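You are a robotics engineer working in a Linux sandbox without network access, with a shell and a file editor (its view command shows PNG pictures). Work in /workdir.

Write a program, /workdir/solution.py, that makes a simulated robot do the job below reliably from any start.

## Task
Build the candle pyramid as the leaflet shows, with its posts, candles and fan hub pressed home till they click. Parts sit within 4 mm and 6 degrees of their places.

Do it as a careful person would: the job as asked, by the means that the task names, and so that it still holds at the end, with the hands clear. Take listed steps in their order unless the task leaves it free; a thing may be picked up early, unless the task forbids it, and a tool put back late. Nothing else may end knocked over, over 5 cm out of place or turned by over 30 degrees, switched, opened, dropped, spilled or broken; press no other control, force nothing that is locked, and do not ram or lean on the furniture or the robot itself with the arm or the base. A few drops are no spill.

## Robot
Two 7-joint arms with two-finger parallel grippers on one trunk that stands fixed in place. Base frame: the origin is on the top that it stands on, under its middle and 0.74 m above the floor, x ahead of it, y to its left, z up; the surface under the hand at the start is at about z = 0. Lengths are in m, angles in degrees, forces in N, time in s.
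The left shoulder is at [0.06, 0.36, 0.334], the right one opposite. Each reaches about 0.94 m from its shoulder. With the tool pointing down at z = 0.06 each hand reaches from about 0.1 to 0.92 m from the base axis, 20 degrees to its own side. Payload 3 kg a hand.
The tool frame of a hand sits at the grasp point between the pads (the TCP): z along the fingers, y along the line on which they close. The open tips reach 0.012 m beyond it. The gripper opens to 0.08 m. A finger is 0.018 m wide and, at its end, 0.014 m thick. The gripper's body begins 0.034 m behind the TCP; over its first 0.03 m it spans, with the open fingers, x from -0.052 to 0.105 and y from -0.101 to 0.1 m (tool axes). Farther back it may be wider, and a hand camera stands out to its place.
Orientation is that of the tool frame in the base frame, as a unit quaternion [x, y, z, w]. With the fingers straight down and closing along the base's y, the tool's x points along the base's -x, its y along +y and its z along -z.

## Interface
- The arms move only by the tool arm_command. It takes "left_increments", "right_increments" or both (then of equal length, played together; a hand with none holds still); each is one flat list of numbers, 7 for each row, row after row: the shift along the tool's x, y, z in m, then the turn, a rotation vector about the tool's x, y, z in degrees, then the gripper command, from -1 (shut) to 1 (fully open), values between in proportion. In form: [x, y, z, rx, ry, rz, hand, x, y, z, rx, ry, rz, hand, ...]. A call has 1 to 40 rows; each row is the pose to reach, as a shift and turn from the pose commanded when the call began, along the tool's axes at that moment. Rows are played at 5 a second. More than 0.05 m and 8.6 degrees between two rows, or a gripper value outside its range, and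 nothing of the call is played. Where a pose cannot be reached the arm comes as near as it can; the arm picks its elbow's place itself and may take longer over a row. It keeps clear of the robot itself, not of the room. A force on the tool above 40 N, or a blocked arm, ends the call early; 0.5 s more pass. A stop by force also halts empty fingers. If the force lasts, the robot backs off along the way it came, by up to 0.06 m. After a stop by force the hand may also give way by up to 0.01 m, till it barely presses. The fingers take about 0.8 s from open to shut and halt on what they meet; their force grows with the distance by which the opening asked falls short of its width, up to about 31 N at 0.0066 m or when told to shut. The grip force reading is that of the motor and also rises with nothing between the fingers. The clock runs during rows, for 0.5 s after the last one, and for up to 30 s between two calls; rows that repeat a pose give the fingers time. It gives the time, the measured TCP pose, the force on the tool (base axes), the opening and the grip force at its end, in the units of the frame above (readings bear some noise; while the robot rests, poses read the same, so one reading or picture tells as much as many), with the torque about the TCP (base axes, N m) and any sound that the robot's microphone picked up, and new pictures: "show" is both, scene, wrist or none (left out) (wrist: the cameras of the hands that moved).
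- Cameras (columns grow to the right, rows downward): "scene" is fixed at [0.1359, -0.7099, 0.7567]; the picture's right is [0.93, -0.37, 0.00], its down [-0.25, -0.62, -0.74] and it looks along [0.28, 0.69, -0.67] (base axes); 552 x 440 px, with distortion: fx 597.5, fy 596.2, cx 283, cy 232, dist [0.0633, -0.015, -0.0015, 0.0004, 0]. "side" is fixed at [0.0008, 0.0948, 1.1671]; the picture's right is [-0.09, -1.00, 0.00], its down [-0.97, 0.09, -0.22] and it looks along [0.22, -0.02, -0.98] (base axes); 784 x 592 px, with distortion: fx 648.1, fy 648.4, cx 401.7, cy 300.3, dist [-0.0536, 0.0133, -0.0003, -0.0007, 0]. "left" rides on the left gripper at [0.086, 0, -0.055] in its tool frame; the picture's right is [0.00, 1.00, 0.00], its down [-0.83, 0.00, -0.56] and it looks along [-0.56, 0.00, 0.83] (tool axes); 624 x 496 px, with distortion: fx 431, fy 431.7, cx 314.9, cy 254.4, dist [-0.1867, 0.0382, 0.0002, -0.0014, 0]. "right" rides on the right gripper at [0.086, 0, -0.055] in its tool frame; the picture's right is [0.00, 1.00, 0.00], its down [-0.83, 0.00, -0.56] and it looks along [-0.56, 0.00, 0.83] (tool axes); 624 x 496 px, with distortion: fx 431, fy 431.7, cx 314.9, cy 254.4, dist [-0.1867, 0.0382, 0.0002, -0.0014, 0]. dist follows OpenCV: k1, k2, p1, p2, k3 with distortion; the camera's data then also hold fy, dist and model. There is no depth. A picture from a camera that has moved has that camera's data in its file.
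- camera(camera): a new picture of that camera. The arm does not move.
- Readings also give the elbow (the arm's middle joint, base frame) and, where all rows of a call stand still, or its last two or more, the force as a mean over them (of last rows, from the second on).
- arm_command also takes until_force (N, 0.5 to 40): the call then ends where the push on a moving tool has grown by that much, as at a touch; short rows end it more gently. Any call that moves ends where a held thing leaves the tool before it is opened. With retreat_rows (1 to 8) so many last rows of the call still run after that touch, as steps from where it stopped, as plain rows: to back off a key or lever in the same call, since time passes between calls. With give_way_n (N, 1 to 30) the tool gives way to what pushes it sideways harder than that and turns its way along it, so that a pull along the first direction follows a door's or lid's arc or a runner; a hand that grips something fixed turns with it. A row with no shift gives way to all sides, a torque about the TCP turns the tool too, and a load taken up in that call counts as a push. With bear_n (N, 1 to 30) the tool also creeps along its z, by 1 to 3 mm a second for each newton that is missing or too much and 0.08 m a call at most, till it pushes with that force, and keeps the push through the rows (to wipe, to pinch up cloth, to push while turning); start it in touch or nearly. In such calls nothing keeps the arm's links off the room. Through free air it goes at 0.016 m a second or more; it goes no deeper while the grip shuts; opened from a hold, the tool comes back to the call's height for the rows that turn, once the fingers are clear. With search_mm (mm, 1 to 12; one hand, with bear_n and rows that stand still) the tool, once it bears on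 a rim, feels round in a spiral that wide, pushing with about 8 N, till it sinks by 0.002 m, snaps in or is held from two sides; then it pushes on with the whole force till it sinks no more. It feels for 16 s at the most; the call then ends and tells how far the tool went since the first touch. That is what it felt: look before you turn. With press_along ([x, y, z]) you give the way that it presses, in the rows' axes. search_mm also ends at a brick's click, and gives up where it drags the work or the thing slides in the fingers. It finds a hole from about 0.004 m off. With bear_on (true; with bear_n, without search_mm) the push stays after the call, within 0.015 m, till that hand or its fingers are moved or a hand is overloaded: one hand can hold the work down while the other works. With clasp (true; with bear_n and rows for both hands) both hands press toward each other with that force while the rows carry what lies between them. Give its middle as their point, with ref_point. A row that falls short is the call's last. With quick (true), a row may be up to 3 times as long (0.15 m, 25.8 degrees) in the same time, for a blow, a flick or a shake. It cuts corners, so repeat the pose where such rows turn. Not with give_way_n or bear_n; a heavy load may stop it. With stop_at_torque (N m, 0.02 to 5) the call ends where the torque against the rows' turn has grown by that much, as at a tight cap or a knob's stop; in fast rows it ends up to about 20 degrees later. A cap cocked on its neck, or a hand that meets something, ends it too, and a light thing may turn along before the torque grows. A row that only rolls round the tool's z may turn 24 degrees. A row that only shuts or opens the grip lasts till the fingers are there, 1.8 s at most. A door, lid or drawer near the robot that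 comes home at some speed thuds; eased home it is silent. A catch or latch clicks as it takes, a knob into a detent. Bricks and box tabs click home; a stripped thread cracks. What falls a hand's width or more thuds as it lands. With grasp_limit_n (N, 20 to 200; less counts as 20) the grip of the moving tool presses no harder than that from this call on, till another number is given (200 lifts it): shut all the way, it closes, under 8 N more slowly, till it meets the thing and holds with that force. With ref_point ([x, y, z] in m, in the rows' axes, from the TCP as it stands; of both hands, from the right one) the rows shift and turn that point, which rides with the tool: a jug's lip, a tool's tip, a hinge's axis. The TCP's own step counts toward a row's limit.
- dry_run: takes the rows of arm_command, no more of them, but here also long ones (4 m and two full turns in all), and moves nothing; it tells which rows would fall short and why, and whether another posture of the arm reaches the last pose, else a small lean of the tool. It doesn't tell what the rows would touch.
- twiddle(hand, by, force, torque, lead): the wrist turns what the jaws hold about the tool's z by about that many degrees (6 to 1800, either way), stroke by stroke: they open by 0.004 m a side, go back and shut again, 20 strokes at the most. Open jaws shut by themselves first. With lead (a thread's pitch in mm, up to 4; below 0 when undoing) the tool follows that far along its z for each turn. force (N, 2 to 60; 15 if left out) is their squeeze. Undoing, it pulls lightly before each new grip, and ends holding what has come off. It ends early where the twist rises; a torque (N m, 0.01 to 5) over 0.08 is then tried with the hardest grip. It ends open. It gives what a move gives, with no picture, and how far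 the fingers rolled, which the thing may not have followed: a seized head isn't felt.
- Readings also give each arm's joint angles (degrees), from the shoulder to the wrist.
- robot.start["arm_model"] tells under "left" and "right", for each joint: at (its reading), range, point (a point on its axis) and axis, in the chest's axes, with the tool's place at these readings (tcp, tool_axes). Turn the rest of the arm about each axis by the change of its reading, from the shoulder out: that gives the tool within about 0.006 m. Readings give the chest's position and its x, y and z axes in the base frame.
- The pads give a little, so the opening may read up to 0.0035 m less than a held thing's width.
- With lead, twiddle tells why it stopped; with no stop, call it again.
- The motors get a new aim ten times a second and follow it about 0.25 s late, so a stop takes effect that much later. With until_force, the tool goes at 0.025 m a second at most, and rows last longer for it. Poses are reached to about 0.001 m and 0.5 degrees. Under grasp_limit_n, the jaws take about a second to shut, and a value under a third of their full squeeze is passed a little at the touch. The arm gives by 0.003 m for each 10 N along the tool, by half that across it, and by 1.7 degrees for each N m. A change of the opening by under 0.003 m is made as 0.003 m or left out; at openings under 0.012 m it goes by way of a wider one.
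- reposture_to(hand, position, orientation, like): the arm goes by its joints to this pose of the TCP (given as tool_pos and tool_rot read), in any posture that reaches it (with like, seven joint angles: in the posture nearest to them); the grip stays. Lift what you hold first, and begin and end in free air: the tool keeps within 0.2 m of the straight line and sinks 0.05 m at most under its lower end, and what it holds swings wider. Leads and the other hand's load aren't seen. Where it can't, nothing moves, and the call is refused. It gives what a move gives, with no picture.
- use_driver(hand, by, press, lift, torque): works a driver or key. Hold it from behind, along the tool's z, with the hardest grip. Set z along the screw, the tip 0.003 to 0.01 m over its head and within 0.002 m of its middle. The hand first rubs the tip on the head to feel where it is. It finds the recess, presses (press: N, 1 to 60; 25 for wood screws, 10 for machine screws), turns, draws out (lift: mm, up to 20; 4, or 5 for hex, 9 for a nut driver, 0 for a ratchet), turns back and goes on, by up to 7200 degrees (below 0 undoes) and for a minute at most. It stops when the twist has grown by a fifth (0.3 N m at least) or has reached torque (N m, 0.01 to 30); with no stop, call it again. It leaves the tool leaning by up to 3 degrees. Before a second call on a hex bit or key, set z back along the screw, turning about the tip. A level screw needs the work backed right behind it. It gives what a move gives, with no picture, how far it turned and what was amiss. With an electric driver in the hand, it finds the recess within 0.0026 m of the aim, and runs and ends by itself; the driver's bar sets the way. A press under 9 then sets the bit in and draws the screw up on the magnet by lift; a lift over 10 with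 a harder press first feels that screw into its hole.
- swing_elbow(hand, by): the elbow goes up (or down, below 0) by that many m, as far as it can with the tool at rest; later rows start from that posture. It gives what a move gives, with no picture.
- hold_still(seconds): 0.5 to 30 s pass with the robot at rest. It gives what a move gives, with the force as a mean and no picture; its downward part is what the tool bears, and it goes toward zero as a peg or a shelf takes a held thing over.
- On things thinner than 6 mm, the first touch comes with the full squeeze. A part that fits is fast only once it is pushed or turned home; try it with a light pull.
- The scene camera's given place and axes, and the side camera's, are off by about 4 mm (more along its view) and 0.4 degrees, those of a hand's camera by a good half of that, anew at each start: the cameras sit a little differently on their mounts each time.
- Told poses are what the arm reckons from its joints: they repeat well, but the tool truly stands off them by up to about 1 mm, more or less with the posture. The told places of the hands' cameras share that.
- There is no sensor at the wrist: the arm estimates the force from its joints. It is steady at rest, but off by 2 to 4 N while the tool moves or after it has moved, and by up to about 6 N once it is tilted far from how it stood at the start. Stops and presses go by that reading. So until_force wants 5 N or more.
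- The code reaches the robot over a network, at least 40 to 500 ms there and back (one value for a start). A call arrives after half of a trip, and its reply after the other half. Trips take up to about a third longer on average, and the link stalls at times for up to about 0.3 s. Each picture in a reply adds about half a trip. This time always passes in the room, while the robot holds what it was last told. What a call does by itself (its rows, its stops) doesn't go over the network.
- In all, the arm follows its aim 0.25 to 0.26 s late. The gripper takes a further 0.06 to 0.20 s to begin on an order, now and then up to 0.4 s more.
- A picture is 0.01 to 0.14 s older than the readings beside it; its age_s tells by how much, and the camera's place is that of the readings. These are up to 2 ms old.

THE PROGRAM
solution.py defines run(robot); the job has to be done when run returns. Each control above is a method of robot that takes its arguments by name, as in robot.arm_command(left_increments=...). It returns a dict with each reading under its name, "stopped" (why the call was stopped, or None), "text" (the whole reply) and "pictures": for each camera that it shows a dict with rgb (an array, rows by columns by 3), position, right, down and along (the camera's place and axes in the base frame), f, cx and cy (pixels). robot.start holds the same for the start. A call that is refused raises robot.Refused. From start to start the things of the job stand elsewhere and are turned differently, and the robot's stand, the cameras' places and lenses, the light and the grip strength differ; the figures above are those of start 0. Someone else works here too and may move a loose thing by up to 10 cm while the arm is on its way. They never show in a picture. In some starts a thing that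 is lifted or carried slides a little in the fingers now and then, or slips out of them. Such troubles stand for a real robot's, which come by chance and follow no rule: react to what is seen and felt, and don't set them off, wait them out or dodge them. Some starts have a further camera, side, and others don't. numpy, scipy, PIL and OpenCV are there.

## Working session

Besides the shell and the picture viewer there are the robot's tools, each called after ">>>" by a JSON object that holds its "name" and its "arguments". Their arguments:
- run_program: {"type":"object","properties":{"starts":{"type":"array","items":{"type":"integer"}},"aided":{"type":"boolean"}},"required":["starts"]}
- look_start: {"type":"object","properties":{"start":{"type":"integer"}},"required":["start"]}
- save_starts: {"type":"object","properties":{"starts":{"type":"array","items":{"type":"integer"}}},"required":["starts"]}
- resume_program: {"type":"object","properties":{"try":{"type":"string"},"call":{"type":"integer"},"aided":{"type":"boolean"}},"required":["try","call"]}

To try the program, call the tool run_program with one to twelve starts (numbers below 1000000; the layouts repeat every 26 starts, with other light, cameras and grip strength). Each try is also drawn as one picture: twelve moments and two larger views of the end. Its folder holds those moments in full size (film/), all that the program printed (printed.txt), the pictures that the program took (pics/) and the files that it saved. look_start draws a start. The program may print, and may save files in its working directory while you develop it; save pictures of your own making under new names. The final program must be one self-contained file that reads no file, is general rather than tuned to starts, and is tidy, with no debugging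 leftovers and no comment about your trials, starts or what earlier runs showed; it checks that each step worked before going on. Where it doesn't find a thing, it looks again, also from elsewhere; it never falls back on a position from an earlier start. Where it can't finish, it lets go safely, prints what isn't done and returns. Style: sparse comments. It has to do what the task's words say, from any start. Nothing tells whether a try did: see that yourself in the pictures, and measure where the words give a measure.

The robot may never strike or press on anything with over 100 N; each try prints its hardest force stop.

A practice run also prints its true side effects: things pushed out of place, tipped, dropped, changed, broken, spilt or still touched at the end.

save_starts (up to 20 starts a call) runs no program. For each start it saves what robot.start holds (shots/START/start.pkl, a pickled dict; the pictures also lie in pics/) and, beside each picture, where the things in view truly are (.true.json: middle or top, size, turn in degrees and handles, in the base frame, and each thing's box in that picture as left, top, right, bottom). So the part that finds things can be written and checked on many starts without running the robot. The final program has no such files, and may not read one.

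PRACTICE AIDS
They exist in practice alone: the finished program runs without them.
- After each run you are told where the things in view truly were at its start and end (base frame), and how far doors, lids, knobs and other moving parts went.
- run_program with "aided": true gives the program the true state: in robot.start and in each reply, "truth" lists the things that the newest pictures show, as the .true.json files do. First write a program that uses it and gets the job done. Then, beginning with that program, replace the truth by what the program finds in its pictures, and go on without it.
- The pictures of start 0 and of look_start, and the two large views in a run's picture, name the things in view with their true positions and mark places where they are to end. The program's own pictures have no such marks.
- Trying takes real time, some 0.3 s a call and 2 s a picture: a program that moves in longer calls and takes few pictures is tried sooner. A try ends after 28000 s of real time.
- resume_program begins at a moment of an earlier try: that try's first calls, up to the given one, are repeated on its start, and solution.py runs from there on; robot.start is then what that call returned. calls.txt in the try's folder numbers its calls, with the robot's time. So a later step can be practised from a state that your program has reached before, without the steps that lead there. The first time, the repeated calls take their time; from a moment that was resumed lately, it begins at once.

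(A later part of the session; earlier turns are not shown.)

```bash
cd /workdir && cat src/f_room.py src/g_arm.py src/h_survey.py
```

```text
# ---------------------------------------------------------------- what is where

TALLEST = 0.28  # the height that the arms keep over whatever has not been seen or made out


@dataclass(eq=False)
class Thing:
    kind: str
    pose: np.ndarray
    seat: "Thing" = None
    done: bool = False
    lost: bool = False
    tried: list = field(default_factory=list)

    @property
    def shape(self):
        return SHAPES[self.kind]

    @property
    def skin(self):
        return apply(self.pose, self.shape.skin)

    @property
    def middle(self):
        return apply(self.pose, self.shape.middle)

    def rides_on(self, other):
        return self is other or self.seat is not None and self.seat.rides_on(other)

    def missed(self, how="is not where it was"):
        self.lost = True
        return Setback(f"the {self.kind} {how}")


def box_gaps(points, opening, radii=0.0):
    """The distance from each of the hand's boxes to the nearest of some points given in the tool's frame."""
    boxes, (x, y, z) = hand_boxes(opening).T[..., None] * MM, points.T
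    dx, dy, dz = (np.maximum(low - v, v - high) for low, high, v in zip(boxes[::2], boxes[1::2], (x, np.abs(y), z)))
    outside = np.sqrt(np.maximum(dx, 0) ** 2 + np.maximum(dy, 0) ** 2 + np.maximum(dz, 0) ** 2)
    return (outside + np.minimum(np.maximum(np.maximum(dx, dy), dz), 0) - radii).min(1, initial=0.025)


class Obstacles:
    """Everything that one arm has to keep clear of, as points and balls."""

    def __init__(self, arm, without=(), other_joints=None):
        room, self.chain = arm.room, arm.chain
        self.floor, self.other = room.floor, arm.other.body(other_joints)
        points = np.vstack([room.fence] + [thing.skin for thing in room.things if thing not in (*without, arm.load)])
        self.tree = cKDTree(points)
        self.near = lru_cache(None)(lambda x, y: points[norm(points[:, :2] - (x / 10, y / 10)) < 0.28].T.copy())
        own = self.chain.links == 0
        self.balls = np.r_[self.other, np.c_[self.chain.centres[own], self.chain.radii[own]]]

    def hand_gaps(self, pose, opening):
        """The room left round the fingers and round the rest of the hand."""
        heights = hand_boxes(opening).reshape(-1, 3, 2) * MM * np.c_[[pose[2, 0], -abs(pose[2, 1]), pose[2, 2]]]
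        gaps = pose[2, 3] + heights.min(2).sum(1) - self.floor
        if gaps.min() > -0.003:
            x, y, z = local = pose[:3, :3].T @ (self.near(*(pose[:2, 3] * 10).round()) - pose[:3, 3:])
            points = local[:, (np.abs(x - 0.03) < 0.11) & (np.abs(y) < 0.126) & (np.abs(z + 0.074) < 0.111)].T
            gaps = np.min([gaps, box_gaps(points, opening),
                           box_gaps(apply(inv(pose), self.balls[:, :3]), opening, self.balls[:, 3])], axis=0)
        return gaps[:2].min(), gaps[2:].min()

    def load_gap(self, shape, pose):
        points = apply(pose, shape.skin[::3])
        return min(self.tree.query(points, distance_upper_bound=0.035)[0].min(), points[:, 2].min() - self.floor)

    def link_gaps(self, joints):
        """The room left round the arm's links, for any number of postures."""
        balls, radii, links = self.chain.balls(joints), self.chain.radii, self.chain.links
        outer, inner = links >= 3, links <= 1
        gaps = np.minimum(self.tree.query(balls[:, outer], distance_upper_bound=0.11)[0], balls[:, outer, 2] - self.floor)
        gaps = np.minimum(gaps, (norm(balls[:, outer, None] - self.other[:, :3]) - self.other[:, 3] - 0.02).min(-1))
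        gaps = np.minimum(gaps, (norm(balls[:, outer, None] - balls[:, None, inner]) - radii[inner]).min(-1))
        return (gaps - radii[outer]).min(-1)


class Room:
    def __init__(self, robot):
        self.robot, self.reply = robot, robot.start
        self.things, self.floor, self.fence, self.bare = [Thing("mast", np.eye(4))], TALLEST, *np.zeros((2, 0, 3))
        self.arms = [Arm(self, hand) for hand in HANDS]

    def all(self, *kinds):
        return [thing for thing in self.things if thing.kind in kinds]

    def the(self, kind):
        return next(iter(self.all(kind)), None)

    def move(self, thing, pose):
        """Notes a new pose of a thing and of all that is plugged into it."""
        for child in self.things:
            if child.seat is thing:
                self.move(child, pose @ inv(thing.pose) @ child.pose)
        thing.pose = pose

    def family(self, thing):
        """A thing and all that is plugged into it, except for what spins freely."""
        children = [child for child in self.things if thing and child.seat is thing and child.kind != "turntable"]
        return [thing] + [member for child in children for member in self.family(child)]

    def blockers(self, thing):
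        family = self.family(thing)
        return [(other.shape, other.pose) for other in self.things if other not in family]

    def compound(self, thing):
        """The shape of a thing's family, in the thing's frame."""
        family, shape = self.family(thing), Shape()
        if len(family) == 1:
            return thing.shape
        for member in family:
            shape.join(member.shape, inv(thing.pose) @ member.pose)
        return shape


# ---------------------------------------------------------------- moving an arm

WIDE = 0.08
PARKED = np.radians([-50, -25, 0, 125, 0, 80, -20])
SWEEP = np.array([0.6, 0.6, 0.5, 0.5, 0.3, 0.3, 0.15])  # how far a radian of each joint moves the hand


def floats(values):
    return [float(value) for value in np.ravel(values)]


def shortest_way(nodes, clear):
    """The shortest chain of clear legs from the first posture to the second, by way of any of the others."""
    lengths = norm((np.array(nodes)[:, None] - nodes) * SWEEP) + 0.15 * (1 - np.eye(len(nodes)))
    queue, reached = [(0.0, 0.0, [0])], set()
    while queue:
        _, length, way = heapq.heappop(queue)
        if way[-1] in reached or len(way) > 1 and not clear(nodes[way[-2]], nodes[way[-1]]):
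            continue
        if way[-1] == 1:
            return [nodes[k] for k in way[1:]]
        reached.add(way[-1])
        for k, total in enumerate(length + lengths[way[-1]]):
            heapq.heappush(queue, (total + lengths[k, 1], total, [*way, k]))
    return None


class Arm:
    def __init__(self, room, hand):
        self.room, self.hand, self.side = room, hand, 1 if hand == "left" else -1
        self.chain, self.lens = Chain(room.reply, hand), Lens()
        self.aim, self.opening = self.measured, WIDE
        self.load, self.hold, self.clicked, self.base_views = None, None, False, []

    @property
    def other(self):
        return self.room.arms[self is self.room.arms[0]]

    def reading(self, name):
        return np.array(self.room.reply[f"{self.hand}_{name}"], float)

    @property
    def measured(self):
        return rigid(Rotation.from_quat(self.reading("tool_rot")).as_matrix(), self.reading("tool_pos"))

    @property
    def joints(self):
        return np.radians(self.reading("joint angles"))

    def body(self, joints=None):
        """The arm and its hand as balls: x, y, z and radius."""
        joints = self.joints if joints is None else joints
        hand = apply(self.chain.tool(joints), [(0, -0.065, -0.07), (0, 0.065, -0.07), (0, 0, -0.04), (0.07, 0, -0.07)])
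        return np.r_[np.c_[self.chain.balls(joints), self.chain.radii], np.c_[hand, np.full(4, 0.055)]]

    def snap(self):
        shot = Shot(self.room.robot.camera(camera=self.hand)["pictures"][self.hand], self.lens)
        shot.blockers = [(fingers_shape(round(float(self.reading("gripper_width")) / MM)), shot.tool)]
        shot.balls = np.r_[self.body()[np.flatnonzero(self.chain.links <= 4)], self.other.body()]
        if self.load:
            self.load.pose = shot.tool @ self.hold
        return shot

    def play(self, poses, **options):
        """Sends one row for each pose; tells whether all of them were played."""
        twists = np.array([to_twist(inv(self.aim) @ pose) for pose in poses])
        rows = np.c_[twists[:, :3], np.degrees(twists[:, 3:]), np.full(len(poses), 2 * self.opening / WIDE - 1)]
        self.room.reply = self.room.robot.arm_command(**{f"{self.hand}_increments": floats(rows)}, **options)
        stopped = bool(self.room.reply["stopped"])
        self.clicked |= any(sound in str(self.room.reply.get("heard")) for sound in ("snap", "click"))
        self.aim = self.measured if stopped else poses[-1]
        return not stopped

    def glide(self, *goals, speed=0.15, rest=0, **options):
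        """Moves along straight lines through the goals; tells whether the tool got there."""
        poses = []
        for start, goal in zip((self.aim, *goals), goals):
            distance, angle = apart(start, goal)
            count = int(max(distance / speed * 5, angle / 7)) + 1
            poses += [start @ from_twist(to_twist(inv(start) @ goal) * k / count) for k in range(1, count + 1)]
        poses += poses[-1:] * rest
        return all(self.play(poses[k:k + 40], **options) for k in range(0, len(poses), 40)) and self.arrived()

    def arrived(self):
        distance, angle = apart(self.aim, self.measured)
        if distance < 0.012 and angle < 3:
            return True
        self.aim = self.measured
        return False

    def grip(self, opening):
        self.opening = opening
        self.play([self.aim])
        return float(self.reading("gripper_width"))

    def gap(self, obstacles, joints):
        """The room left round arm, hand and load in each of the postures."""
        gaps = obstacles.link_gaps(joints)
        for k, pose in enumerate(self.chain.tool(joints)):
            gaps[k] = min(gaps[k], *obstacles.hand_gaps(pose, float(self.reading("gripper_width"))))
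            if self.load:
                gaps[k] = min(gaps[k], obstacles.load_gap(self.load.shape, pose @ self.hold))
        return gaps

    def route(self, goal):
        """Postures that lead to the goal, as far clear of everything as can be had; None if there are none."""
        obstacles, ends, rng = Obstacles(self), np.array([self.joints, goal]), np.random.default_rng(0)
        end_gaps, end_poses = self.gap(obstacles, ends), self.chain.tool(ends)
        end_gaps = np.minimum(0.7 * end_gaps, end_gaps - MM)
        nodes = [*ends] + [np.r_[q[0], np.radians([-15, 0, 105, 0, 80]), q[6]] for q in (*ends, ends.mean(0))]
        for end, pose in zip(ends, end_poses):
            away = [shift(z=lift) @ pose for lift in (0.04, 0.1, 0.2, 0.3)] + [pose @ shift(z=-0.07)]
            nodes += [node for step in away if (node := self.chain.nearest(step, end)) is not None]

        def clear(a, b):
            path = np.linspace(a, b, 3 + int(np.abs(a - b) @ SWEEP / (0.008 + margin)))
            leads = norm(self.chain.tool(path)[:, None, :3, 3] - end_poses[:, :3, 3])
            wanted = np.minimum(end_gaps + 5 * margin * leads, margin).min(1)
            return all(self.gap(obstacles, path[k:k + 1])[0] > wanted[k] for k in rng.permutation(len(path)))

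        for margin in (0.022, 0.012, 0.006):
            if route := shortest_way(nodes, clear):
                return route
            scattered = rng.choice(nodes, 120) + rng.normal(size=(120, 7)) * rng.uniform(0.05, 0.5, (120, 1))
            scattered = scattered[np.isfinite(self.chain.strain(scattered))]
            nodes += list(scattered[self.gap(obstacles, scattered) > 0.02][:30])
        return None

    def reposture(self, pose, joints):
        try:
            self.room.reply = self.room.robot.reposture_to(
                hand=self.hand, position=floats(pose[:3, 3]), like=floats(np.degrees(joints)),
                orientation=floats(Rotation.from_matrix(pose[:3, :3]).as_quat()))
        except self.room.robot.Refused:
            way = self.chain.tool(np.linspace(self.joints, joints, 7)[1:-1])
            return np.abs(joints - self.joints)[[2, 4]].max() < 0.7 and self.glide(*way, pose)
        self.aim = self.measured if self.room.reply["stopped"] else pose
        return not self.room.reply["stopped"] and self.arrived()

    def swing(self, pose, joints):
        """Moves the joints straight to a posture, in legs short enough for the tool to stay near a straight line."""
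        path = np.linspace(self.joints, joints, 9)
        places = self.chain.tool(path)[:, :3, 3]
        astray, sag = norm(places - np.linspace(*places[::8], 9)).max(), places[::8, 2].min() - places[:, 2].min()
        if astray > 0.15 or sag > 0.03:
            return self.swing(self.chain.tool(path[4]), path[4]) and self.swing(pose, joints)
        return self.reposture(pose, joints)

    def travel(self, pose, joints=None):
        """Takes the tool to a pose through free air, in the posture nearest to the given one."""
        goal = self.chain.nearest(pose, self.joints if joints is None else joints)
        route = goal is not None and self.route(goal)
        if not route:
            raise Setback(f"the {self.hand} arm found no way to {pose[:3, 3].round(2)}")
        for target, node in zip([*map(self.chain.tool, route[:-1]), pose], route):
            before = self.aim, self.joints
            if not self.swing(target, node):
                self.swing(*before)
                raise Setback(f"the {self.hand} arm was held up on its way to {pose[:3, 3].round(2)}")

    def park(self):
        if norm(self.chain.tool(PARKED)[:3, 3] - self.measured[:3, 3]) > 0.03:
            self.travel(self.chain.tool(PARKED), PARKED)

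    def vantages(self, target, distance, slants=(0, 20, 35), unlike=(), rolled=False, thing=None):
        """Tool poses and postures from which the camera sees a point, the handy ones first."""
        cameras = shift(*target) @ np.array([turn("ZYZ", (heading, 180 + slant, roll)) for slant in slants
                                             for heading in range(0, 360, 45 if slant else 360)
                                             for roll in range(0, 360, 30)]) @ shift(z=-distance) @ turn("x", -5)
        poses, sights, obstacles = cameras @ inv(MOUNT), unit(cameras[:, :3, 3] - target), Obstacles(self)
        postures = self.chain.postures(poses, 10)
        costs = self.chain.strain(postures) + 0.15 * np.nan_to_num(norm(postures - self.joints))
        costs += 2 * (1 - sights[:, 2:])
        for shot in unlike:
            costs += 3 * np.exp(-(norm(sights - unit(shot.eye - target)) / 0.4) ** 2)[:, None]
            costs += rolled * 0.6 * (cameras[:, :3, 0] @ shot.pose[:3, 0])[:, None]
        for k in np.argsort(costs.min(1))[:np.isfinite(costs.min(1)).sum()]:
            joints, eye = postures[k, costs[k].argmin()], cameras[k][:3, 3]
            balls = np.r_[np.c_[self.chain.balls(joints), self.chain.radii][self.chain.links <= 4], obstacles.other]
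            near = target + level(circle(0.025, 6), 0)
            hidden = shaded(balls, eye, near)
            for shape, pose in self.room.blockers(thing):
                hidden |= shape.hides(apply(inv(pose), eye), apply(inv(pose), near + 0.02 * sights[k]), 0)
            if hidden.mean() < 0.4 and self.gap(obstacles, joints[None])[0] > 0.024:
                yield poses[k], joints

    def look_at(self, target, distance, **options):
        for pose, joints in itertools.islice(self.vantages(np.array(target), distance, **options), 4):
            try:
                self.travel(pose, joints)
                return self.snap()
            except Setback:
                continue
        return None


# ---------------------------------------------------------------- finding the parts

WANTED = {"base": 1, "leaflet": 1, "rack": 1, "holder": 1, "turntable": 1, "bridge": 1, "hub": 1,
          "post": 3, "candle": 3, "vane": 6}
KIT_SPREAD = 0.66
SURVEYS = [[(0.58, 0.45), (0.3, 0.42), (0.27, 0.08), (0.62, 0.12)],
           [(0.45, 0.25), (0.45, 0.62), (0.2, 0.78), (0.6, 0.85), (0.78, 0.3), (0.45, 0.0)]]


def showing(shots, point, count=4):
    """The shots that have the best view of a point."""
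    def merit(shot):
        pixel = shot.project(point)
        return -norm(pixel - shot.size * (0.5, 0.42)) - 1000 * shaded(shot.balls, shot.eye, point[None])[0]
    return sorted((shot for shot in shots if shot.frames(shot.project(point), -40)), key=merit)[-count:]


def stored_poses(room, kind):
    """The poses in which the rack or the holder keeps things of a kind, each with that seat."""
    store, slots = STORES[kind] if kind in ("post", "candle", "vane") else (None, [])
    return [(seat.pose @ slot @ turn("y", 2 * (kind == "vane")), seat) for seat in room.all(store) for slot in slots]


def plausible(room, kind, pose):
    """Whether a thing in this pose would be near enough to the base to belong to the kit, and clear of the others."""
    points, base = apply(pose, SHAPES[kind].skin[::7]), room.the("base")
    if base and norm(points.mean(0) - base.middle) > KIT_SPREAD:
        return False
    others = cKDTree(np.vstack([thing.skin for thing in room.things]))
    return np.isfinite(others.query(points, distance_upper_bound=0.004)[0]).mean() < 0.3


def candle_share(rack, shots):
    """How much red shows where the rack holds its candles; its outline alone is the same both ways round."""
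    candles = apply(rack, [slot[:3, 3] + UP * z for slot in STORES["candle"][1] for z in (0.025, 0.04, 0.055)])
    return np.mean([paint_at(shot, shot.project(candles), PAINTS.index("red")) for shot in shots])


def sightings(room, kind, shots, chart):
    """Poses and seats of things of a kind that the pictures show and the room doesn't know, the surest first."""
    shape, blockers, found = SHAPES[kind], room.blockers(None), []
    spread = {"leaflet": leeway(20, 2, 0.3, 5), "vane": leeway(5, 5, 6, 5), "turntable": leeway(4, 2, 2, 8)}.get(
        kind, leeway(4, 0.5, 0.2, 4))
    for pose, seat in stored_poses(room, kind):
        views = showing(shots, apply(pose, shape.middle))
        result = fit(shape, pose, views, leeway(1.2, 0.4, 0.5, 0.7), reaches=(6,), blockers=blockers)
        if result.quality > (0.12 if kind == "post" else 0.36):
            found.append((result.quality + 0.25, pose, seat))
    guesses = chart.guesses(kind, RESTS[kind], 0.25) if len(found) < WANTED[kind] else []
    for score, pose in guesses[:(9 if kind == "leaflet" else 2) + 2 * WANTED[kind]]:
        views = shots if kind == "leaflet" else showing(shots, apply(pose, shape.middle))
        result = fit(shape, pose, views, spread, reaches=(60, 20, 8) if kind == "leaflet" else (14, 6), blockers=blockers)
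        if result.quality > (0.28 if kind == "leaflet" else 0.36):
            for option in [result.pose] + [result.pose @ shift(0, 0.05) @ turn("z", 180)] * (kind == "rack"):
                score = candle_share(option, views) if kind == "rack" else score
                found.append((result.quality + 0.3 * score, option, None))
    found.sort(key=lambda entry: -entry[0])
    return ((pose, seat) for _, pose, seat in found if plausible(room, kind, pose))


def search_all(room, shots):
    for kinds in (["base"], ["leaflet"], ["turntable", "bridge", "hub"], ["rack", "holder"], ["candle", "post", "vane"]):
        kinds = [kind for kind in kinds if len(room.all(kind)) < WANTED[kind]]
        if kinds and shots:
            chart = Chart(shots, room.blockers(None), (10 if kinds == ["leaflet"] else 4) * MM)
            for kind in kinds:
                count = WANTED[kind] - len(room.all(kind))
                for pose, seat in itertools.islice(sightings(room, kind, shots, chart), count):
                    room.things.append(Thing(kind, pose, seat))


def missing(room):
    return [kind for kind, count in WANTED.items() if len(room.all(kind)) < count]


def calibrate_on_base(arm, base, distance, count):
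    for _ in range(count):
        shot = arm.look_at(base[:3, 3], distance, slants=(15, 30), unlike=arm.base_views[-3:], rolled=True,
                           thing=arm.room.the("base"))
        arm.base_views += [shot] if shot else []
    return calibrate(arm.lens, base, arm.base_views, arm.room.blockers(arm.room.the("base")))


def fence_off(room, shots):
    """Walls off all that is neither bare table nor close to the kit or to the arms' feet."""
    grid = np.stack(np.meshgrid(np.arange(-0.2, 1.15, 0.007), np.arange(-1.3, 1.3, 0.007), [0.0]), -1)[:, :, 0]
    bare = np.zeros(grid.shape[:2], bool)
    for shot in shots:
        table = shot.paints[..., [PAINTS.index("table"), PAINTS.index("shade")]].sum(-1) * shot.open_view([])
        bare |= ndimage.uniform_filter(sample(table, shot.project(grid)), 3) > 0.6
    footprints = cKDTree(np.vstack([thing.skin[::5, :2] for thing in room.things]))
    free = bare | np.isfinite(footprints.query(grid[..., :2], distance_upper_bound=0.12)[0])
    for arm in room.arms:
        free |= norm(grid[..., :2] - arm.chain.points[1, :2]) < 0.25
    unknown = ndimage.binary_opening(~free, np.ones((9, 9)))
    rim = grid[unknown & ~ndimage.binary_erosion(unknown, border_value=1)]
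    lid = grid[::6, ::6][unknown[::6, ::6]] + UP * TALLEST
    room.fence = np.vstack([lid] + [rim[k % 3::3] + UP * z for k, z in enumerate(np.linspace(0, TALLEST, 19))])
    room.floor, room.bare = 0.0, grid[::6, ::6][ndimage.binary_erosion(bare, iterations=2)[::6, ::6]]


def survey(room):
    """Looks over the table with both hand cameras, calibrates them on the base and finds all things."""
    shots, base = [], None
    for arm in room.arms:
        arm.glide(shift(z=max(0.42 - arm.aim[2, 3], 0)) @ arm.aim, speed=0.24)
    for targets in SURVEYS:
        for arm in room.arms:
            arm.other.park()
            views = [shot for x, y in targets if (shot := arm.look_at((x, y * arm.side, 0), 0.5, slants=(0, 12, 24)))]
            if views and arm.lens.table is None:
                arm.lens.learn_table(views)
            shots += views
        if base is None:
            base = next((pose for _, pose in Chart(shots, [], 4 * MM).guesses("base", RESTS["base"], 0.4)), None)
            for arm in room.arms[::-1] if base is not None else []:
                arm.other.park()
                arm.base_views = showing([shot for shot in shots if shot.lens is arm.lens], base[:3, 3], 2)
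                known = len(arm.base_views)
                calibrate_on_base(arm, base, 0.47, 4 - known)
                shots += arm.base_views[known:]
        if base is not None:
            search_all(room, shots)
        if not missing(room):
            break
    fence_off(room, shots)
    for arm, base in itertools.product(room.arms, room.all("base")):
        arm.other.park()
        base.pose = calibrate_on_base(arm, base.pose, 0.24, 4).pose
    return shots
```

```bash
cd /workdir && cat src/i_plan.py src/j_see.py src/k_work.py
```

```text
# ---------------------------------------------------------------- choosing grasps and places

@dataclass
class Part:
    """How a kind of part is taken and where it goes; lengths in millimetres."""
    pad: tuple  # the point that the pads close on
    width: float
    azimuths: range
    seat: str
    slots: list
    period: int  # the turn after which it fits its place again
    depth: float  # how far it goes in
    clicks: bool = False


# in the leaflet's order
PARTS = {
    "turntable": Part((0, 0, 183), 5.8, range(0, 360, 30), "base", [shift(z=4 * MM)], 30, 18),
    "post": Part((0, 0, 131), 15, range(0, 360, 30), "base", [shift(*hole * MM, 10 * MM) for hole in POST_HOLES],
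                 30, 12, True),
    "bridge": Part((0, 0, 19.5), 33, range(15, 360, 30), "base", [shift(z=147 * MM)], 120, 57),
    "candle": Part((0, 0, 58), 14, range(0, 360, 30), "base", [shift(*hole * MM, 10 * MM) for hole in CANDLE_HOLES],
                   15, 12, True),
    "hub": Part((0, 0, 28.5), 14, range(0, 360, 30), "turntable", [shift(z=185 * MM)], 30, 15, True),
    "vane": Part((5.8, 0, 13), 12, range(0, 360, 180), "hub", HUB_SLOTS, 360, 11.5),
}
PITCHES = (0, 15, -15, 30, -30, 45, -45, 60, -60, 75, -75, 90, -90)
APPROACH, LIFT = 0.06, 0.05
DETOUR = 3.0  # the cost of setting a part down and taking it anew


@dataclass
class Place:
    seat: Thing
    slot: np.ndarray
    depth: float = 0.0

    @property
    def pose(self):
        return self.seat.pose @ self.slot if self.seat else self.slot


@dataclass
class Grasp:
    """The tool's pose in a thing's frame as the fingers come round it, and once they have squared it."""
    cost: float
    offered: np.ndarray
    shut: np.ndarray
    opening: float


@dataclass
class Choice:
    cost: float = np.inf
    joints: np.ndarray = None
    arm: Arm = None
    grasp: Grasp = None
    place: Place = None


def free_places(room, kind, seat, slots):
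    part, taken = PARTS[kind], [thing.pose for thing in room.all(kind) if thing.seat is seat]
    return [Place(seat, slot @ turn("z", yaw), part.depth * MM) for slot in slots
            if all(apart(seat.pose @ slot, pose)[0] > 0.012 for pose in taken) for yaw in range(0, 360, part.period)]


def final_places(room, kind):
    return free_places(room, kind, room.the(PARTS[kind].seat), PARTS[kind].slots)


def spare_places(room, thing):
    """Places where a part can wait to be taken in a better way: its holes in the rack, or free spots on the table."""
    store, slots = STORES.get(thing.kind, (None, []))
    if store == "rack" and room.the(store):
        return free_places(room, thing.kind, room.the(store), slots)
    return table_places(room, thing, resting("vane", 10.8, -18) if thing.kind == "vane" else RESTS[thing.kind][0][0])


def table_places(room, thing, lie):
    others = np.vstack([room.fence] + [other.skin for other in room.things if other is not thing])
    clearance = np.minimum(cKDTree(others[:, :2]).query(room.bare[:, :2])[0], 0.12)
    shoulder = next((arm for arm in room.arms if arm.load), nearest_arms(room, thing.middle)[0]).chain.points[1]
    merit = 10 * clearance - 3 * np.abs(norm((room.bare - shoulder)[:, :2]) - 0.42) - 0.3 * norm(room.bare - thing.middle)
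    spots = []
    for spot in room.bare[np.argsort(-merit)]:
        if len(spots) < 3 and all(norm(spot - other) > 0.1 for other in spots):
            spots.append(spot)
    lie = shift(*-apply(lie, thing.shape.middle)[:2], MM - apply(lie, thing.shape.corners)[:, 2].min()) @ lie
    return [Place(None, shift(*spot) @ turn("z", yaw) @ lie) for spot in spots for yaw in range(0, 360, 30)]


def hover_height(place):
    """How far over its place a part is clear of the pyramid, wherever that may have been pushed."""
    return max(place.depth + 0.06, 0.235 - place.pose[2, 3]) if place.seat else 0.06


def skews(thing):
    """Turns that the closing fingers take out of a vane, so that the hand needn't follow them: cost, turn, width."""
    if thing.kind != "vane" or thing.seat:
        return [(0, np.eye(4), 0)]
    aslant = np.clip(np.degrees(np.arctan(thing.pose[2, 1] / thing.pose[2, 2])), -32, 32)
    block = shift(4 * MM, 0, (8 + 2 * np.sign(thing.pose[2, 2])) * MM)
    return [(2 * abs(share - 0.65) + abs(yaw) / 12, block @ turn("XZ", (-share * aslant, yaw)) @ inv(block),
             0.2 * abs(share * aslant) + 0.4 * abs(yaw))
            for share in ((0.65, 1, 0.3, 0) if abs(aslant) > 8 else (0.65,)) for yaw in (0, 14, -14, 28, -28)]


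def grasps(thing):
    """All ways to take a thing, the surest first."""
    part, found, skewed = PARTS[thing.kind], [], skews(thing)
    downhill = bearing(thing.pose[2]) if tilt_of(thing.pose) > 8 and part.period <= 30 else 0
    side = TWINS["vane"][0] if upside_down(thing) else np.eye(4)
    for azimuth, pitch, shallow in itertools.product(part.azimuths, PITCHES, (0, 2.5, 5, 8)):
        aligned = side @ shift(*np.array(part.pad) * MM) @ turn("ZY", (azimuth + downhill, 180 + pitch))
        shut = aligned @ shift(z=-(3 + shallow) * MM)
        cost = 0.8 * (pitch != 0) + abs(pitch) / 30 + 0.4 * shallow + 0.6 * (thing.kind == "vane" and azimuth == 0)
        if (thing.pose @ shut)[2, 2] < -0.3 and box_gaps(apply(inv(shut), thing.shape.skin), (part.width + 4) * MM).min() > 0:
            found += [Grasp(cost + extra + (margin < 12), skew @ shut, shut, (part.width + margin + wider) * MM)
                      for margin in (12, 6) for extra, skew, wider in skewed]
    return sorted(found, key=lambda grasp: grasp.cost)


def upside_down(thing):
    return thing.kind == "vane" and thing.pose[2, 2] < 0


class Planner:
    """Weighs the ways in which one arm can take a thing and put it somewhere."""

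    def __init__(self, arm, thing):
        self.arm, self.thing, self.width, self.known = arm, thing, PARTS[thing.kind].width * MM, {}
        self.round_thing = Obstacles(arm, [thing], PARKED)
        threaded = arm.room.all("turntable") if thing.kind == "bridge" else []
        self.round_place = Obstacles(arm, [thing, *threaded], PARKED)

    def effort(self, obstacles, poses, opening, slack=0.0):
        """How awkward and how tight a way through the poses is, and the posture to begin it in."""
        fingers = body = np.inf
        for pose in poses[::-1]:
            fingers, body = np.minimum((fingers, body), obstacles.hand_gaps(pose, opening))
            if fingers < 0.3 * MM - slack or body < 3 * MM - slack:
                return np.inf, None
        postures = self.arm.chain.postures(np.array([*poses[:2], poses[-1]]), 8)
        costs = self.arm.chain.strain(postures).max(0)
        usable = np.argsort(costs)[:8]
        links = obstacles.link_gaps(np.nan_to_num(postures[:, usable]).reshape(-1, 7)).reshape(3, -1).min(0)
        costs = costs[usable] + np.where(links < 0.004, np.inf, 2 * np.maximum(0, 1 - links / 0.03) ** 2)
        tight = 2 * max(0, 1 - body / 0.015) ** 2 + max(0, 1 - fingers / 0.003) ** 2
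        repeats = sum(np.less(apart(poses[-1], tried), (0.02, 10)).all() for tried in self.thing.tried)
        return costs.min() + tight + 0.7 * repeats, postures[0, usable[costs.argmin()]]

    def to_take(self, grasp):
        tool = self.thing.pose @ grasp.offered
        poses = [tool @ shift(z=-APPROACH), shift(z=LIFT) @ tool, tool @ shift(z=-APPROACH / 2), tool]
        return self.effort(self.round_thing, poses, grasp.opening)

    def to_put(self, hold, places, slack=0.0):
        best, tool_in_thing = Choice(), inv(hold)
        for place in places:
            tool, height = place.pose @ tool_in_thing, hover_height(place)
            key = (tool.round(4) + 0.0).tobytes()
                poses = [shift(z=height * share) @ tool for share in (1, 0.6, 0.35, 0.15)] + [tool @ shift(z=-0.025), tool]
                self.known[key] = self.effort(self.round_place, poses, self.width - MM, slack)
            if self.known[key][0] < best.cost:
                best = Choice(*self.known[key], self.arm, None, place)
        return best


def plan_move(room, thing, places, limit=30.0):
    """The arm and the grasp with which a thing gets to one of the places most easily, at a cost under the limit."""
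    planners, best = [Planner(arm, thing) for arm in nearest_arms(room, thing.middle)], Choice(limit)
    for grasp, planner in itertools.product(grasps(thing), planners):
        if grasp.cost + 0.3 > best.cost:
            break
        taking, joints = planner.to_take(grasp)
        if grasp.cost + taking + 0.1 < best.cost:
            putting = planner.to_put(inv(grasp.shut), places)
            if grasp.cost + taking + putting.cost < best.cost:
                best = Choice(grasp.cost + taking + putting.cost, joints, planner.arm, grasp, putting.place)
    return best


def plan_fetch(room, thing):
    """The way to take a part to its place or, where that is much easier, to a place where it can be taken anew."""
    places, before = final_places(room, thing.kind), thing.pose
    direct = plan_move(room, thing, places)
    first = plan_move(room, thing, spare_places(room, thing), direct.cost - DETOUR)
    if not first.arm or not direct.arm:
        return first if first.arm else direct
    thing.pose = first.place.pose
    second = plan_move(room, thing, places, direct.cost - DETOUR - first.cost)
    thing.pose = before
    return first if second.arm else direct


def next_part(room, kind):
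    places = final_places(room, kind)
    return min((thing for thing in room.all(kind) if not thing.done),
               key=lambda thing: plan_move(room, thing, places, 2.5).cost + len(thing.tried))


def nearest_arms(room, point):
    return sorted(room.arms, key=lambda arm: norm(arm.chain.points[1] - point))


# ---------------------------------------------------------------- keeping track of things

def refit(room, thing, shots, spread, starts=None, reaches=(24, 8), least=0.3):
    """Fits a thing, with all that is plugged into it, from each of the starts; keeps the best pose if it is good."""
    shape, blockers = room.compound(thing), room.blockers(thing)
    fits = [fit(shape, start, shots, spread, shift(*start[:3, 3]) if thing.seat else None, reaches, blockers)
            for start in ([thing.pose] if starts is None else starts)]
    best = max(fits, key=lambda found: found.quality + 30 * min(apply(found.pose, shape.corners)[:, 2].min() + 2 * MM, 0))
    if best.quality > least:
        room.move(thing, best.pose)
    return best.quality > least


def views_of(room, point, distance, thing, count=2):
    shots = []
    for arm in sorted(nearest_arms(room, point), key=lambda arm: bool(arm.load)):
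        if len(shots) < count:
            arm.other.park()
        while len(shots) < count and (shot := arm.look_at(point, distance, unlike=shots, thing=thing)):
            shots.append(shot)
    return shots


def inspect(room, thing):
    """Takes a close look at a loose thing; tells whether it is where it was thought to be."""
    shots = views_of(room, thing.middle, 0.12 + 1.7 * room.compound(thing).radius, thing)
    starts = [thing.pose @ twin for twin in (np.eye(4), *TWINS.get(thing.kind, ()))]
    return refit(room, thing, shots, leeway(4, 3, 5, 4), starts, least=0.38)


def still_there(room, thing, shot):
    if thing.seat is None:
        return refit(room, thing, [shot], leeway(2, 0.7, 0.5, 1.5), least=0.38)
    if not refit(room, thing.seat, [shot], leeway(2.5, 0.7, 0.15, 1), least=0.25):
        return False
    refit(room, thing, [shot], leeway(0.3, 0.2, 0.7, 1), reaches=(8,), least=0.2)
    return True


def find_again(room, thing):
    """Looks for a lost thing round the spot where it was, then over the whole table."""
    spot, shots = thing.middle * (1, 1, 0), []
    table = [np.array([x, y * side, 0]) for targets in SURVEYS for side in (1, -1) for x, y in targets]
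    for target in [spot, *sorted(table, key=lambda point: norm(point - spot))]:
        shots = shots[-4:] + views_of(room, target, 0.42, thing)
        known, room.things = room.things, [other for other in room.things if not other.rides_on(thing)]
        found = list(sightings(room, thing.kind, shots, Chart(shots, room.blockers(None), 4 * MM))) if shots else []
        room.things = known
        for pose, seat in found[:2]:
            room.move(thing, pose)
            thing.seat, thing.done = seat, False
            if inspect(room, thing):
                thing.lost = False
                return
    raise Setback(f"the {thing.kind} is nowhere to be seen")


def check_hold(arm, shot):
    """Measures how the load sits in the fingers; returns how far it has slid and turned since the last look."""
    thing, before = arm.load, arm.hold
    if not holding(arm):
        arm.load = None
        raise thing.missed("slipped out of the fingers")
    pads, blockers = shot.tool @ shift(z=3 * MM), arm.room.blockers(thing)
    spread = np.r_[1.5 * MM, 0.5 * MM, 2 * MM, np.radians([1.5, 4, 1])]

    def attempt(pose):
        return fit(thing.shape, pose, [shot], spread, pads, (24, 8), blockers)

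    stayed = attempt(shot.tool @ before)
    slid = [attempt(pads @ shift(z=slide) @ turn("y", pitch) @ inv(pads) @ shot.tool @ before)
            for slide in (-0.005, 0, 0.005, 0.01) for pitch in (-22, -11, 0, 11, 22)]
    best = attempt(max(slid, key=lambda found: found.quality).pose)
    best = best if best.quality > 1.15 * stayed.quality else stayed
    if best.quality > 0.2:
        arm.hold, thing.pose = inv(shot.tool) @ best.pose, best.pose
    return apart(inv(before), inv(arm.hold))


def holding(arm):
    return arm.reading("gripper_width") > 1.5 * MM


def check_seat(room, seat, shots):
    """Measures where a seat stands; for the hub, which spins freely, also how it is turned."""
    stand = next(thing for thing in room.things if thing.seat is None and seat.rides_on(thing))
    if seat.kind == "hub":
        spun = [seat.pose @ turn("z", yaw) for yaw in range(0, 360, 12)]
        found = any(refit(room, seat, shots, leeway(1.5, 1, 0.4, 4), starts) for starts in (None, spun))
    else:
        found = refit(room, stand, shots, leeway(2.5, 0.7, 0.1, 1.5), [righted(stand.pose)])
    if not found:
        raise stand.missed()


# ---------------------------------------------------------------- taking and fitting parts

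def take(room, thing, choice):
    arm, grasp = choice.arm, choice.grasp
    thing.tried.append(thing.pose @ grasp.offered)
    arm.other.park()
    arm.grip(grasp.opening)
    arm.travel(thing.pose @ grasp.offered @ shift(z=-APPROACH), choice.joints)
    if not still_there(room, thing, arm.snap()):
        raise (thing.seat or thing).missed()
    tool = thing.pose @ grasp.offered
    approach = tool @ shift(z=-APPROACH)
    if not arm.glide(tool @ shift(z=-0.035), tool, speed=0.025, until_force=10):
        arm.glide(approach)
        raise thing.missed("was not reached, as the hand met something")
    if abs(arm.grip(0) / MM - PARTS[thing.kind].width) > 4:
        arm.grip(grasp.opening)
        arm.glide(approach)
        raise thing.missed("was missed by the fingers")
    arm.load, arm.hold = thing, inv(grasp.shut)
    if thing.seat:
        draw_out(arm, thing)
    arm.glide(shift(z=tool[2, 3] + LIFT - arm.aim[2, 3]) @ arm.aim, speed=0.06)
    check_hold(arm, arm.snap())


def draw_out(arm, thing):
    """Eases a part out of its hole, squared up and rocking a little, so that it doesn't wedge."""
    upright, rise = righted(thing.pose), PARTS[thing.kind].depth + 3
    rocked = [shift(z=height * MM) @ upright @ turn("y", 0.8 * (-1) ** k) @ inv(arm.hold)
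              for k, height in enumerate(np.arange(0, rise, 1.5))]
    thing.seat = None
    arm.glide(*rocked, speed=0.006)


def over(arm, place, height):
    """The tool pose that has the load so high over its place."""
    return place.pose @ shift(z=height) @ inv(arm.hold)


def height_over(arm, place):
    return (inv(place.pose) @ arm.measured @ arm.hold)[2, 3]


def sight(arm, place):
    shot = arm.snap()
    slide, angle = check_hold(arm, shot)
    if slide > 0.004 or angle > 5:
        raise Setback(f"the {arm.load.kind} slid in the fingers")
    if place.seat:
        check_seat(arm.room, place.seat, [shot])


def insert(arm, place):
    part, kind = PARTS[arm.load.kind], arm.load.kind
    for attempt, (x, y) in enumerate([(0, 0), (0, 0), (1.3, 0), (-1.3, 0), (0, 1.3), (0, -1.3)]):
        if not arm.glide(over(arm, place, place.depth + 0.007), speed=0.025, until_force=12):
            raise Setback(f"the {kind} met something on its way down")
        sight(arm, place)
        arm.clicked, aside = False, shift(*arm.aim[:2, :2] @ (x * MM, y * MM))
        heights = np.linspace(place.depth + 0.005, -0.001, 2 + int(place.depth / 0.008))
        arm.glide(*(aside @ over(arm, place, height) for height in heights), speed=0.01, until_force=9 if attempt else 7)
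        if height_over(arm, place) < (0.007 if part.clicks else 0.0025):
            return
    raise Setback(f"the {kind} did not go in")


def press_home(arm):
    for force in (18, 26, 34):
        if not arm.clicked and arm.glide(shift(z=-0.005 - 0.0005 * force) @ arm.aim, speed=0.008, until_force=force):
            arm.glide(shift(z=arm.measured[2, 3] - arm.aim[2, 3]) @ arm.aim, speed=0.03)
    if not arm.clicked:
        print(f"The {arm.load.kind} has not clicked.")


def let_go(arm):
    thing, width = arm.load, float(arm.reading("gripper_width"))
    thing.pose, arm.load = arm.measured @ arm.hold, None
    arm.grip(width + (0.004 if thing.kind == "vane" else 0.008))
    clear = arm.aim @ shift(z=-0.025)
    arm.glide(clear, shift(z=0.045) @ clear, speed=0.05)


def put(arm, choice):
    thing, place, room = arm.load, choice.place, arm.room
    arm.other.park()
    arm.travel(over(arm, place, hover_height(place)), choice.joints)
    top = arm.aim[2, 3]
    try:
        sight(arm, place)
        arm.glide(over(arm, place, hover_height(place)))
        insert(arm, place)
    except Setback:
        arm.glide(shift(z=top - arm.aim[2, 3]) @ arm.aim, speed=0.06)
        raise
    if PARTS[thing.kind].clicks:
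        press_home(arm)
        height_over(arm, place)
    let_go(arm)
    thing.pose, thing.seat, thing.done = place.pose, place.seat, True
    shot = arm.snap()
    check_seat(room, place.seat, [shot])
    if not refit(room, thing, [shot], leeway(0.5, 1, 1, 2), least=0.25):
        raise thing.missed("is not in its place")
    if thing.kind == "turntable":
        thing.pose = place.pose


def advance(room, kind):
    for thing in room.things:
        if thing.lost:
            return find_again(room, thing)
    places = final_places(room, kind)
    for arm in room.arms:
        if arm.load:
            choice = Planner(arm, arm.load).to_put(arm.hold, places)
            if not choice.arm:
                raise Setback("no place")
            return put(arm, choice)
    thing = min((thing for thing in room.all(kind) if not thing.done), key=lambda thing: (len(thing.tried), thing.pose[1, 3]))
    if thing.seat is None and not inspect(room, thing):
        raise thing.missed()
    choice = plan_move(room, thing, places)
    if not choice.arm:
        thing.tried.append(np.eye(4))
        raise Setback(f"no grasp takes the {kind} to its place")
    take(room, thing, choice)


def run(robot):
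    room = Room(robot)
    survey(room)
    for kind in PARTS:
        setbacks = 0
        while sum(thing.done and not thing.lost for thing in room.all(kind)) < WANTED[kind]:
            try:
                advance(room, kind)
            except Setback as trouble:
                print(trouble)
                setbacks += 1 + 5 * ("nowhere" in str(trouble))
                if setbacks > 3:
                    return
```

```bash
cd /workdir && cat dev/hooks.py dev/t_plan.py dev/st.py dev/lg.sh dev/ed.py dev/vf.py
```

```text
# ---- development hooks
import pickle, time, sys, traceback
np.set_printoptions(precision=1, suppress=True, linewidth=200)
_LOG = open('log.txt', 'w'); _ROOM = [None]; _N = [0]; _FITS = []
def tw(p): t = to_twist(p); return np.r_[t[:3] * 1000, np.degrees(t[3:])]
def ps(p): return f"{p[:3,3]*1000} {Rotation.from_matrix(p[:3,:3]).as_euler('ZYX',degrees=True)}"
def log(*a):
    print('%6.1f c%d' % (_ROOM[0].reply['t'] if _ROOM[0] else 0, _CALLS[0]), *a, file=_LOG, flush=True)
_CALLS = [0]
class _Spy:
    def __init__(s, r): s._r = r; s.start = r.start; s.Refused = r.Refused
    def __getattr__(s, n):
        f = getattr(s._r, n)
        def g(**k):
            try: out = f(**k)
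            except s.Refused as e:
                _CALLS[0] += 1; log('REFUSED', n, str(e)[:150], np.array(k.get('like', []))); raise
            _CALLS[0] += 1
            if out.get('stopped') or out.get('heard'):
                h = k.get('hand') or ('left' if 'left_increments' in k else 'right')
                log('   !', n, str(out.get('stopped'))[:70], 'heard', out.get('heard'), 'F', out.get(h + '_force'), 'z', out.get(h + '_tool_pos', [0] * 3)[2])
            s.last = out
            return out
        return g
_room_init = Room.__init__
def _ri(self, robot):
    _room_init(self, _Spy(robot)); _ROOM[0] = self
Room.__init__ = _ri
def _pic(shot):
    return dict(hand=shot.hand, rgb=shot.rgb, position=shot.told[:3, 3], right=shot.told[:3, 0], down=shot.told[:3, 1], along=shot.told[:3, 2], f=shot.focal[0], fy=shot.focal[1], cx=shot.centre[0], cy=shot.centre[1], dist=shot.dist, balls=shot.balls, width=shot.width, offset=shot.lens.offset, table=shot.lens.table, truth=shot.truth, joints=shot.joints)
_snap = Arm.snap
def _sn(self):
    shot = _snap(self); shot.n = _N[0]; _N[0] += 1; shot.hand = self.hand; shot.joints = self.joints; shot.width = float(self.reading('gripper_width')); shot.truth = self.room.robot.last.get('truth')
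    d = _pic(shot); d['rgb'] = cv2.imencode('.png', shot.rgb, [cv2.IMWRITE_PNG_COMPRESSION, 1])[1]
    pickle.dump(d, open('s%03d.pkl' % shot.n, 'wb'))
    log('snap', shot.n, self.hand[0], 'res', tw(inv(self.aim) @ shot.tool), 'q', np.degrees(self.joints).round().astype(int))
    return shot
Arm.snap = _sn
_fit = fit; _PEND = []
def _name(sh): return next((k for k, v in SHAPES.items() if v is sh), None) or getattr(sh, 'parts', None)
def fit(shape, pose, shots, spread, frame=None, reaches=(24, 8), blockers=()):
    r = _fit(shape, pose, shots, spread, frame, reaches, blockers)
    _PEND.append((shape, pose, shots, spread, frame, reaches, blockers, r)); del _PEND[:-80]
    return r
_NAMES = {'pyramid base': 'base', 'tree turntable': 'turntable', 'three-armed bridge': 'bridge', 'fan hub': 'hub', 'turned post': 'post', 'candle': 'candle', 'fan vane': 'vane'}
def _record(who, thing, before, extra=''):
    if not _PEND: return
    shape, pose, shots, spread, frame, reaches, blockers, r = next((p for p in _PEND if p[-1].pose is thing.pose), None) or max(_PEND, key=lambda p: p[-1].quality)
    _FITS.append(dict(shape=_name(shape), pose=pose, shots=[s.n for s in shots], spread=spread, frame=frame, reaches=reaches, blockers=[(_name(a), b) for a, b in blockers], out=r.pose, q=r.quality, who=who, kind=thing.kind, before=before, all=[(p[-1].quality, p[-1].pose) for p in _PEND]))
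    pickle.dump(_FITS, open('fits.pkl', 'wb'))
    log('  f%d' % (len(_FITS) - 1), who, thing.kind, [s.n for s in shots], 'q%.2f' % r.quality, '' if r.pose is thing.pose else 'REJECTED', 'd', tw(inv(before) @ r.pose), '->', extra or ps(r.pose))
_refit = refit
def refit(room, thing, *a, **k):
    _PEND.clear(); before = thing.pose; r = _refit(room, thing, *a, **k); _record(sys._getframe(1).f_code.co_name, thing, before); return r
_check_hold = check_hold
def check_hold(arm, shot):
    _PEND.clear(); thing = arm.load; before = thing.pose; r = _check_hold(arm, shot)
    pad = apply(arm.hold, np.array(PARTS[thing.kind].pad) * MM) * 1000; z = -arm.hold[:3, 2]
    _record('hold', thing, before, 'pad %s pitch %.1f roll %.1f w %.1f' % (pad, np.degrees(np.arctan2(z[0], z[2])), np.degrees(np.arcsin(z[1])), shot.width * 1000)); return r
def _trace(name, tell):
    f = globals()[name]
    def g(*a, **k):
        log(name, tell(*a, **k)); return f(*a, **k)
    globals()[name] = g
_trace('take', lambda room, thing, c: 'TAKE %s %s cost %.1f grasp %s open %.0f' % (thing.kind, c.arm.hand, c.cost, ps(c.grasp.offered), c.grasp.opening * 1000))
_trace('put', lambda arm, c: 'PUT %s cost %.1f %s' % (arm.load.kind, c.cost, ps(c.place.pose)))
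_ho = height_over
def height_over(arm, place):
    log('     off', tw(inv(place.pose) @ arm.measured @ arm.hold), 'F', arm.reading('force'), 'w %.1f' % (arm.reading('gripper_width') * 1000)); return _ho(arm, place)
def _si(self, *a):
    Exception.__init__(self, *a); log('SETBACK', *a)
Setback.__init__ = _si
_run = run
def run(robot):
    t = time.process_time()
    try: _run(robot)
    finally: log('END cpu %.0f' % (time.process_time() - t), [t.kind[0] for t in _ROOM[0].things if t.done])
_join = Shape.join
def _jo(self, other, pose):
    self.parts = getattr(self, 'parts', []) + [(next(k for k, v in SHAPES.items() if v is other), pose)]
    return _join(self, other, pose)
Shape.join = _jo
_cal = calibrate
def calibrate(lens, *a):
    r = _cal(lens, *a); log('calibrate q%.2f' % r.quality, np.round(np.array(r.per_shot) * 100), ps(r.pose), 'lens', np.round(tw(lens.offset), 2).tolist()); return r
_survey = survey
def survey(room):
    shots = _survey(room)
    log('survey', len(shots), 'missing', missing(room))
    pickle.dump([(t.kind, t.pose, t.seat and t.seat.kind) for t in room.things], open('room.pkl', 'wb'))
    return shots
_adv = advance
def advance(room, kind):
    st = dict(things=[(t.kind, t.pose, room.things.index(t.seat) if t.seat else None, t.done, t.lost, list(t.tried)) for t in room.things],
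              arms=[(a.lens.offset, a.lens.table, a.aim, a.opening, room.things.index(a.load) if a.load else None, a.hold) for a in room.arms], reply={k: v for k, v in room.reply.items() if k != 'pictures'})
    _STATES[_CALLS[0]] = st; pickle.dump(_STATES, open('states.pkl', 'wb'))
    return _adv(room, kind)
_STATES = {}
from st import *
def room_of(L):
    room=Room(Fake(L)); room.things=[]; room.floor=0; T=truth(L)
    for k,p,seat in pickle.load(open(f'/workdir/dev/rooms/{L}.pkl','rb')):
        t=Thing(k,p,seat and room.the(seat))
        if k=='vane' and not seat:
            _,c,yaw,tilt=min((x for x in T if x[0]==k),key=lambda x:norm(x[1]-t.middle))
            if tilt in(32,150):
                p=turn('z',yaw)@(resting('vane',10.8,-30) if tilt==32 else resting('vane',5.4,150)); t.pose=shift(*(t.middle-apply(p,t.shape.middle))[:2])@p
        room.things.append(t)
    g=np.array([(x,y,0) for x in np.arange(.05,.8,.042) for y in np.arange(-.55,.55,.042)])+(0,room.the('base').pose[1,3],0); room.bare=g[np.minimum(norm(g-(.04,.36,0)),norm(g-(.04,-.36,0)))>.17]
    for a in room.arms: setq(a,PARKED)
    return room
def go(arm,pose,q):
    g=arm.chain.nearest(pose,q); t=time.time(); r=g is not None and arm.route(g)
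    if g is not None: setq(arm,g)
    return '' if r and time.time()-t<3 else '(slow)' if r else '(NOWAY)'
def tell(c,kind):
    G=c.grasp.shut; pitch=np.degrees(np.arctan2(-G[2,0],-G[2,2]))
    return ' %s%.1f'%(c.arm.hand[0],c.cost)+('/%d'%round(pitch) if abs(pitch)>1 else '')+('r' if kind=='vane' and G[1,1]>0 else '')
if __name__=='__main__':
  for L in ([int(a) for a in sys.argv[1:]] or sorted(int(f.split('/')[-1][:-4]) for f in glob.glob('/workdir/dev/rooms/*.pkl'))):
    room=room_of(L); t=time.time(); o=''
    for kind in PARTS:
        o+=' |'+kind[:2]
        while any(not x.done for x in room.all(kind)):
            th=next_part(room,kind); c=plan_fetch(room,th); arm=c.arm
            if arm is None or len(th.tried)>2: o+=' NONE'; room.things.remove(th); continue
            o+=tell(c,kind); o+=go(arm.other,arm.other.chain.tool(PARKED),PARKED); room.reply[arm.hand+'_gripper_width']=c.grasp.opening
            tool=th.pose@c.grasp.offered; o+=go(arm,tool@shift(z=-APPROACH),c.joints); q=arm.chain.nearest(shift(z=LIFT)@tool,arm.joints); setq(arm,q)
            arm.load,arm.hold=th,inv(c.grasp.shut); room.reply[arm.hand+'_gripper_width']=PARTS[kind].width*MM
            p=Planner(arm,th).to_put(arm.hold,[c.place]); o+=go(arm,shift(z=hover_height(c.place))@c.place.pose@c.grasp.shut,p.joints); arm.load=None
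            th.pose,th.seat=c.place.pose,c.place.seat; th.done=th.seat is room.the(PARTS[kind].seat)
            if not th.done: o+='>'; th.tried.append(np.eye(4))
    print(L,'%.0fs'%(time.time()-t),o,flush=True)
import sys; sys.path.insert(0,'/workdir/dev')
from viz import *
class Fake:
    def __init__(s,st): s.start=pickle.load(open(f'/workdir/shots/{st%26}/start.pkl','rb'))
def state(run,call):
    S=ld(run,'states'); c=max(k for k in S if k<=call); st=S[c]
    room=Room(Fake(int(run.split('start')[1]))); room.floor=0; room.reply=dict(st['reply'])
    room.things=[Thing(k,p,None,d,l,tr) for k,p,s,d,l,tr in st['things']]
    for t,row in zip(room.things,st['things']): t.seat=None if row[2] is None else room.things[row[2]]
    for a,(off,tab,aim,op,load,hold) in zip(room.arms,st['arms']):
        a.lens.offset,a.lens.table,a.aim,a.opening,a.hold=off,tab,aim,op,hold; a.load=None if load is None else room.things[load]
    return room
def setq(arm,q):
    arm.room.reply[arm.hand+'_joint angles']=np.degrees(q); p=arm.chain.tool(q); arm.aim=p
    arm.room.reply[arm.hand+'_tool_pos']=p[:3,3]; arm.room.reply[arm.hand+'_tool_rot']=Rotation.from_matrix(p[:3,:3]).as_quat()
#!/bin/bash
# lg.sh RUN [from_t] [to_t]
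d=$(ls -d /workdir/runs/*_start$1 /workdir/runs/$1 2>/dev/null | tail -1)
awk -v a=${2:-0} -v b=${3:-99999} '$1>=a && $1<=b' $d/log.txt | sed -E 's/ +/ /g; s/\[ /[/g; s/ \]/]/g; s/arm_command stopped in //; s/\((left|right) hand\): the force on the tool changed by as.* heard/FORCE/; s/-?0\.( |\])/0\1/g' | cut -c1-170
def sub(f,a,b):
    f='/workdir/src/'+f; s=open(f).read(); assert s.count(a)==1,(f,a,s.count(a)); open(f,'w').write(s.replace(a,b))
def span(f,a,b,new):
    f='/workdir/src/'+f; s=open(f).read(); i=s.index(a); j=s.index(b,i+1) if b else len(s); open(f,'w').write(s[:i]+new+s[j:])
# vf.py RUN item...   item = fit index | sN (whole shot)
import sys; sys.path.insert(0,'/workdir/dev')
from viz import *
ims=[]; run=rundir(sys.argv[1]); S=400
for a in sys.argv[2:]:
    if a[0]=='r': run=rundir(a[1:]); continue
    if a[0]=='s':
        im=cv2.resize(shot_of(run,int(a[1:])).rgb[::-1,::-1,::-1],(S,S*496//624),interpolation=cv2.INTER_AREA); ims.append(label(cv2.copyMakeBorder(im,0,S-len(im),0,0,0),a)); continue
    f=fit_of(run,int(a))
    for s in f['shots'][-2:]: ims.append(label(overlay(s,[(f['shape'],f['out'])],S,pad=25,blockers=f['blockers']),f"f{a} s{s.n} q{f['q']:.2f}"))
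sheet(ims,4 if len(ims)>6 or len(ims)==4 else 3)
```

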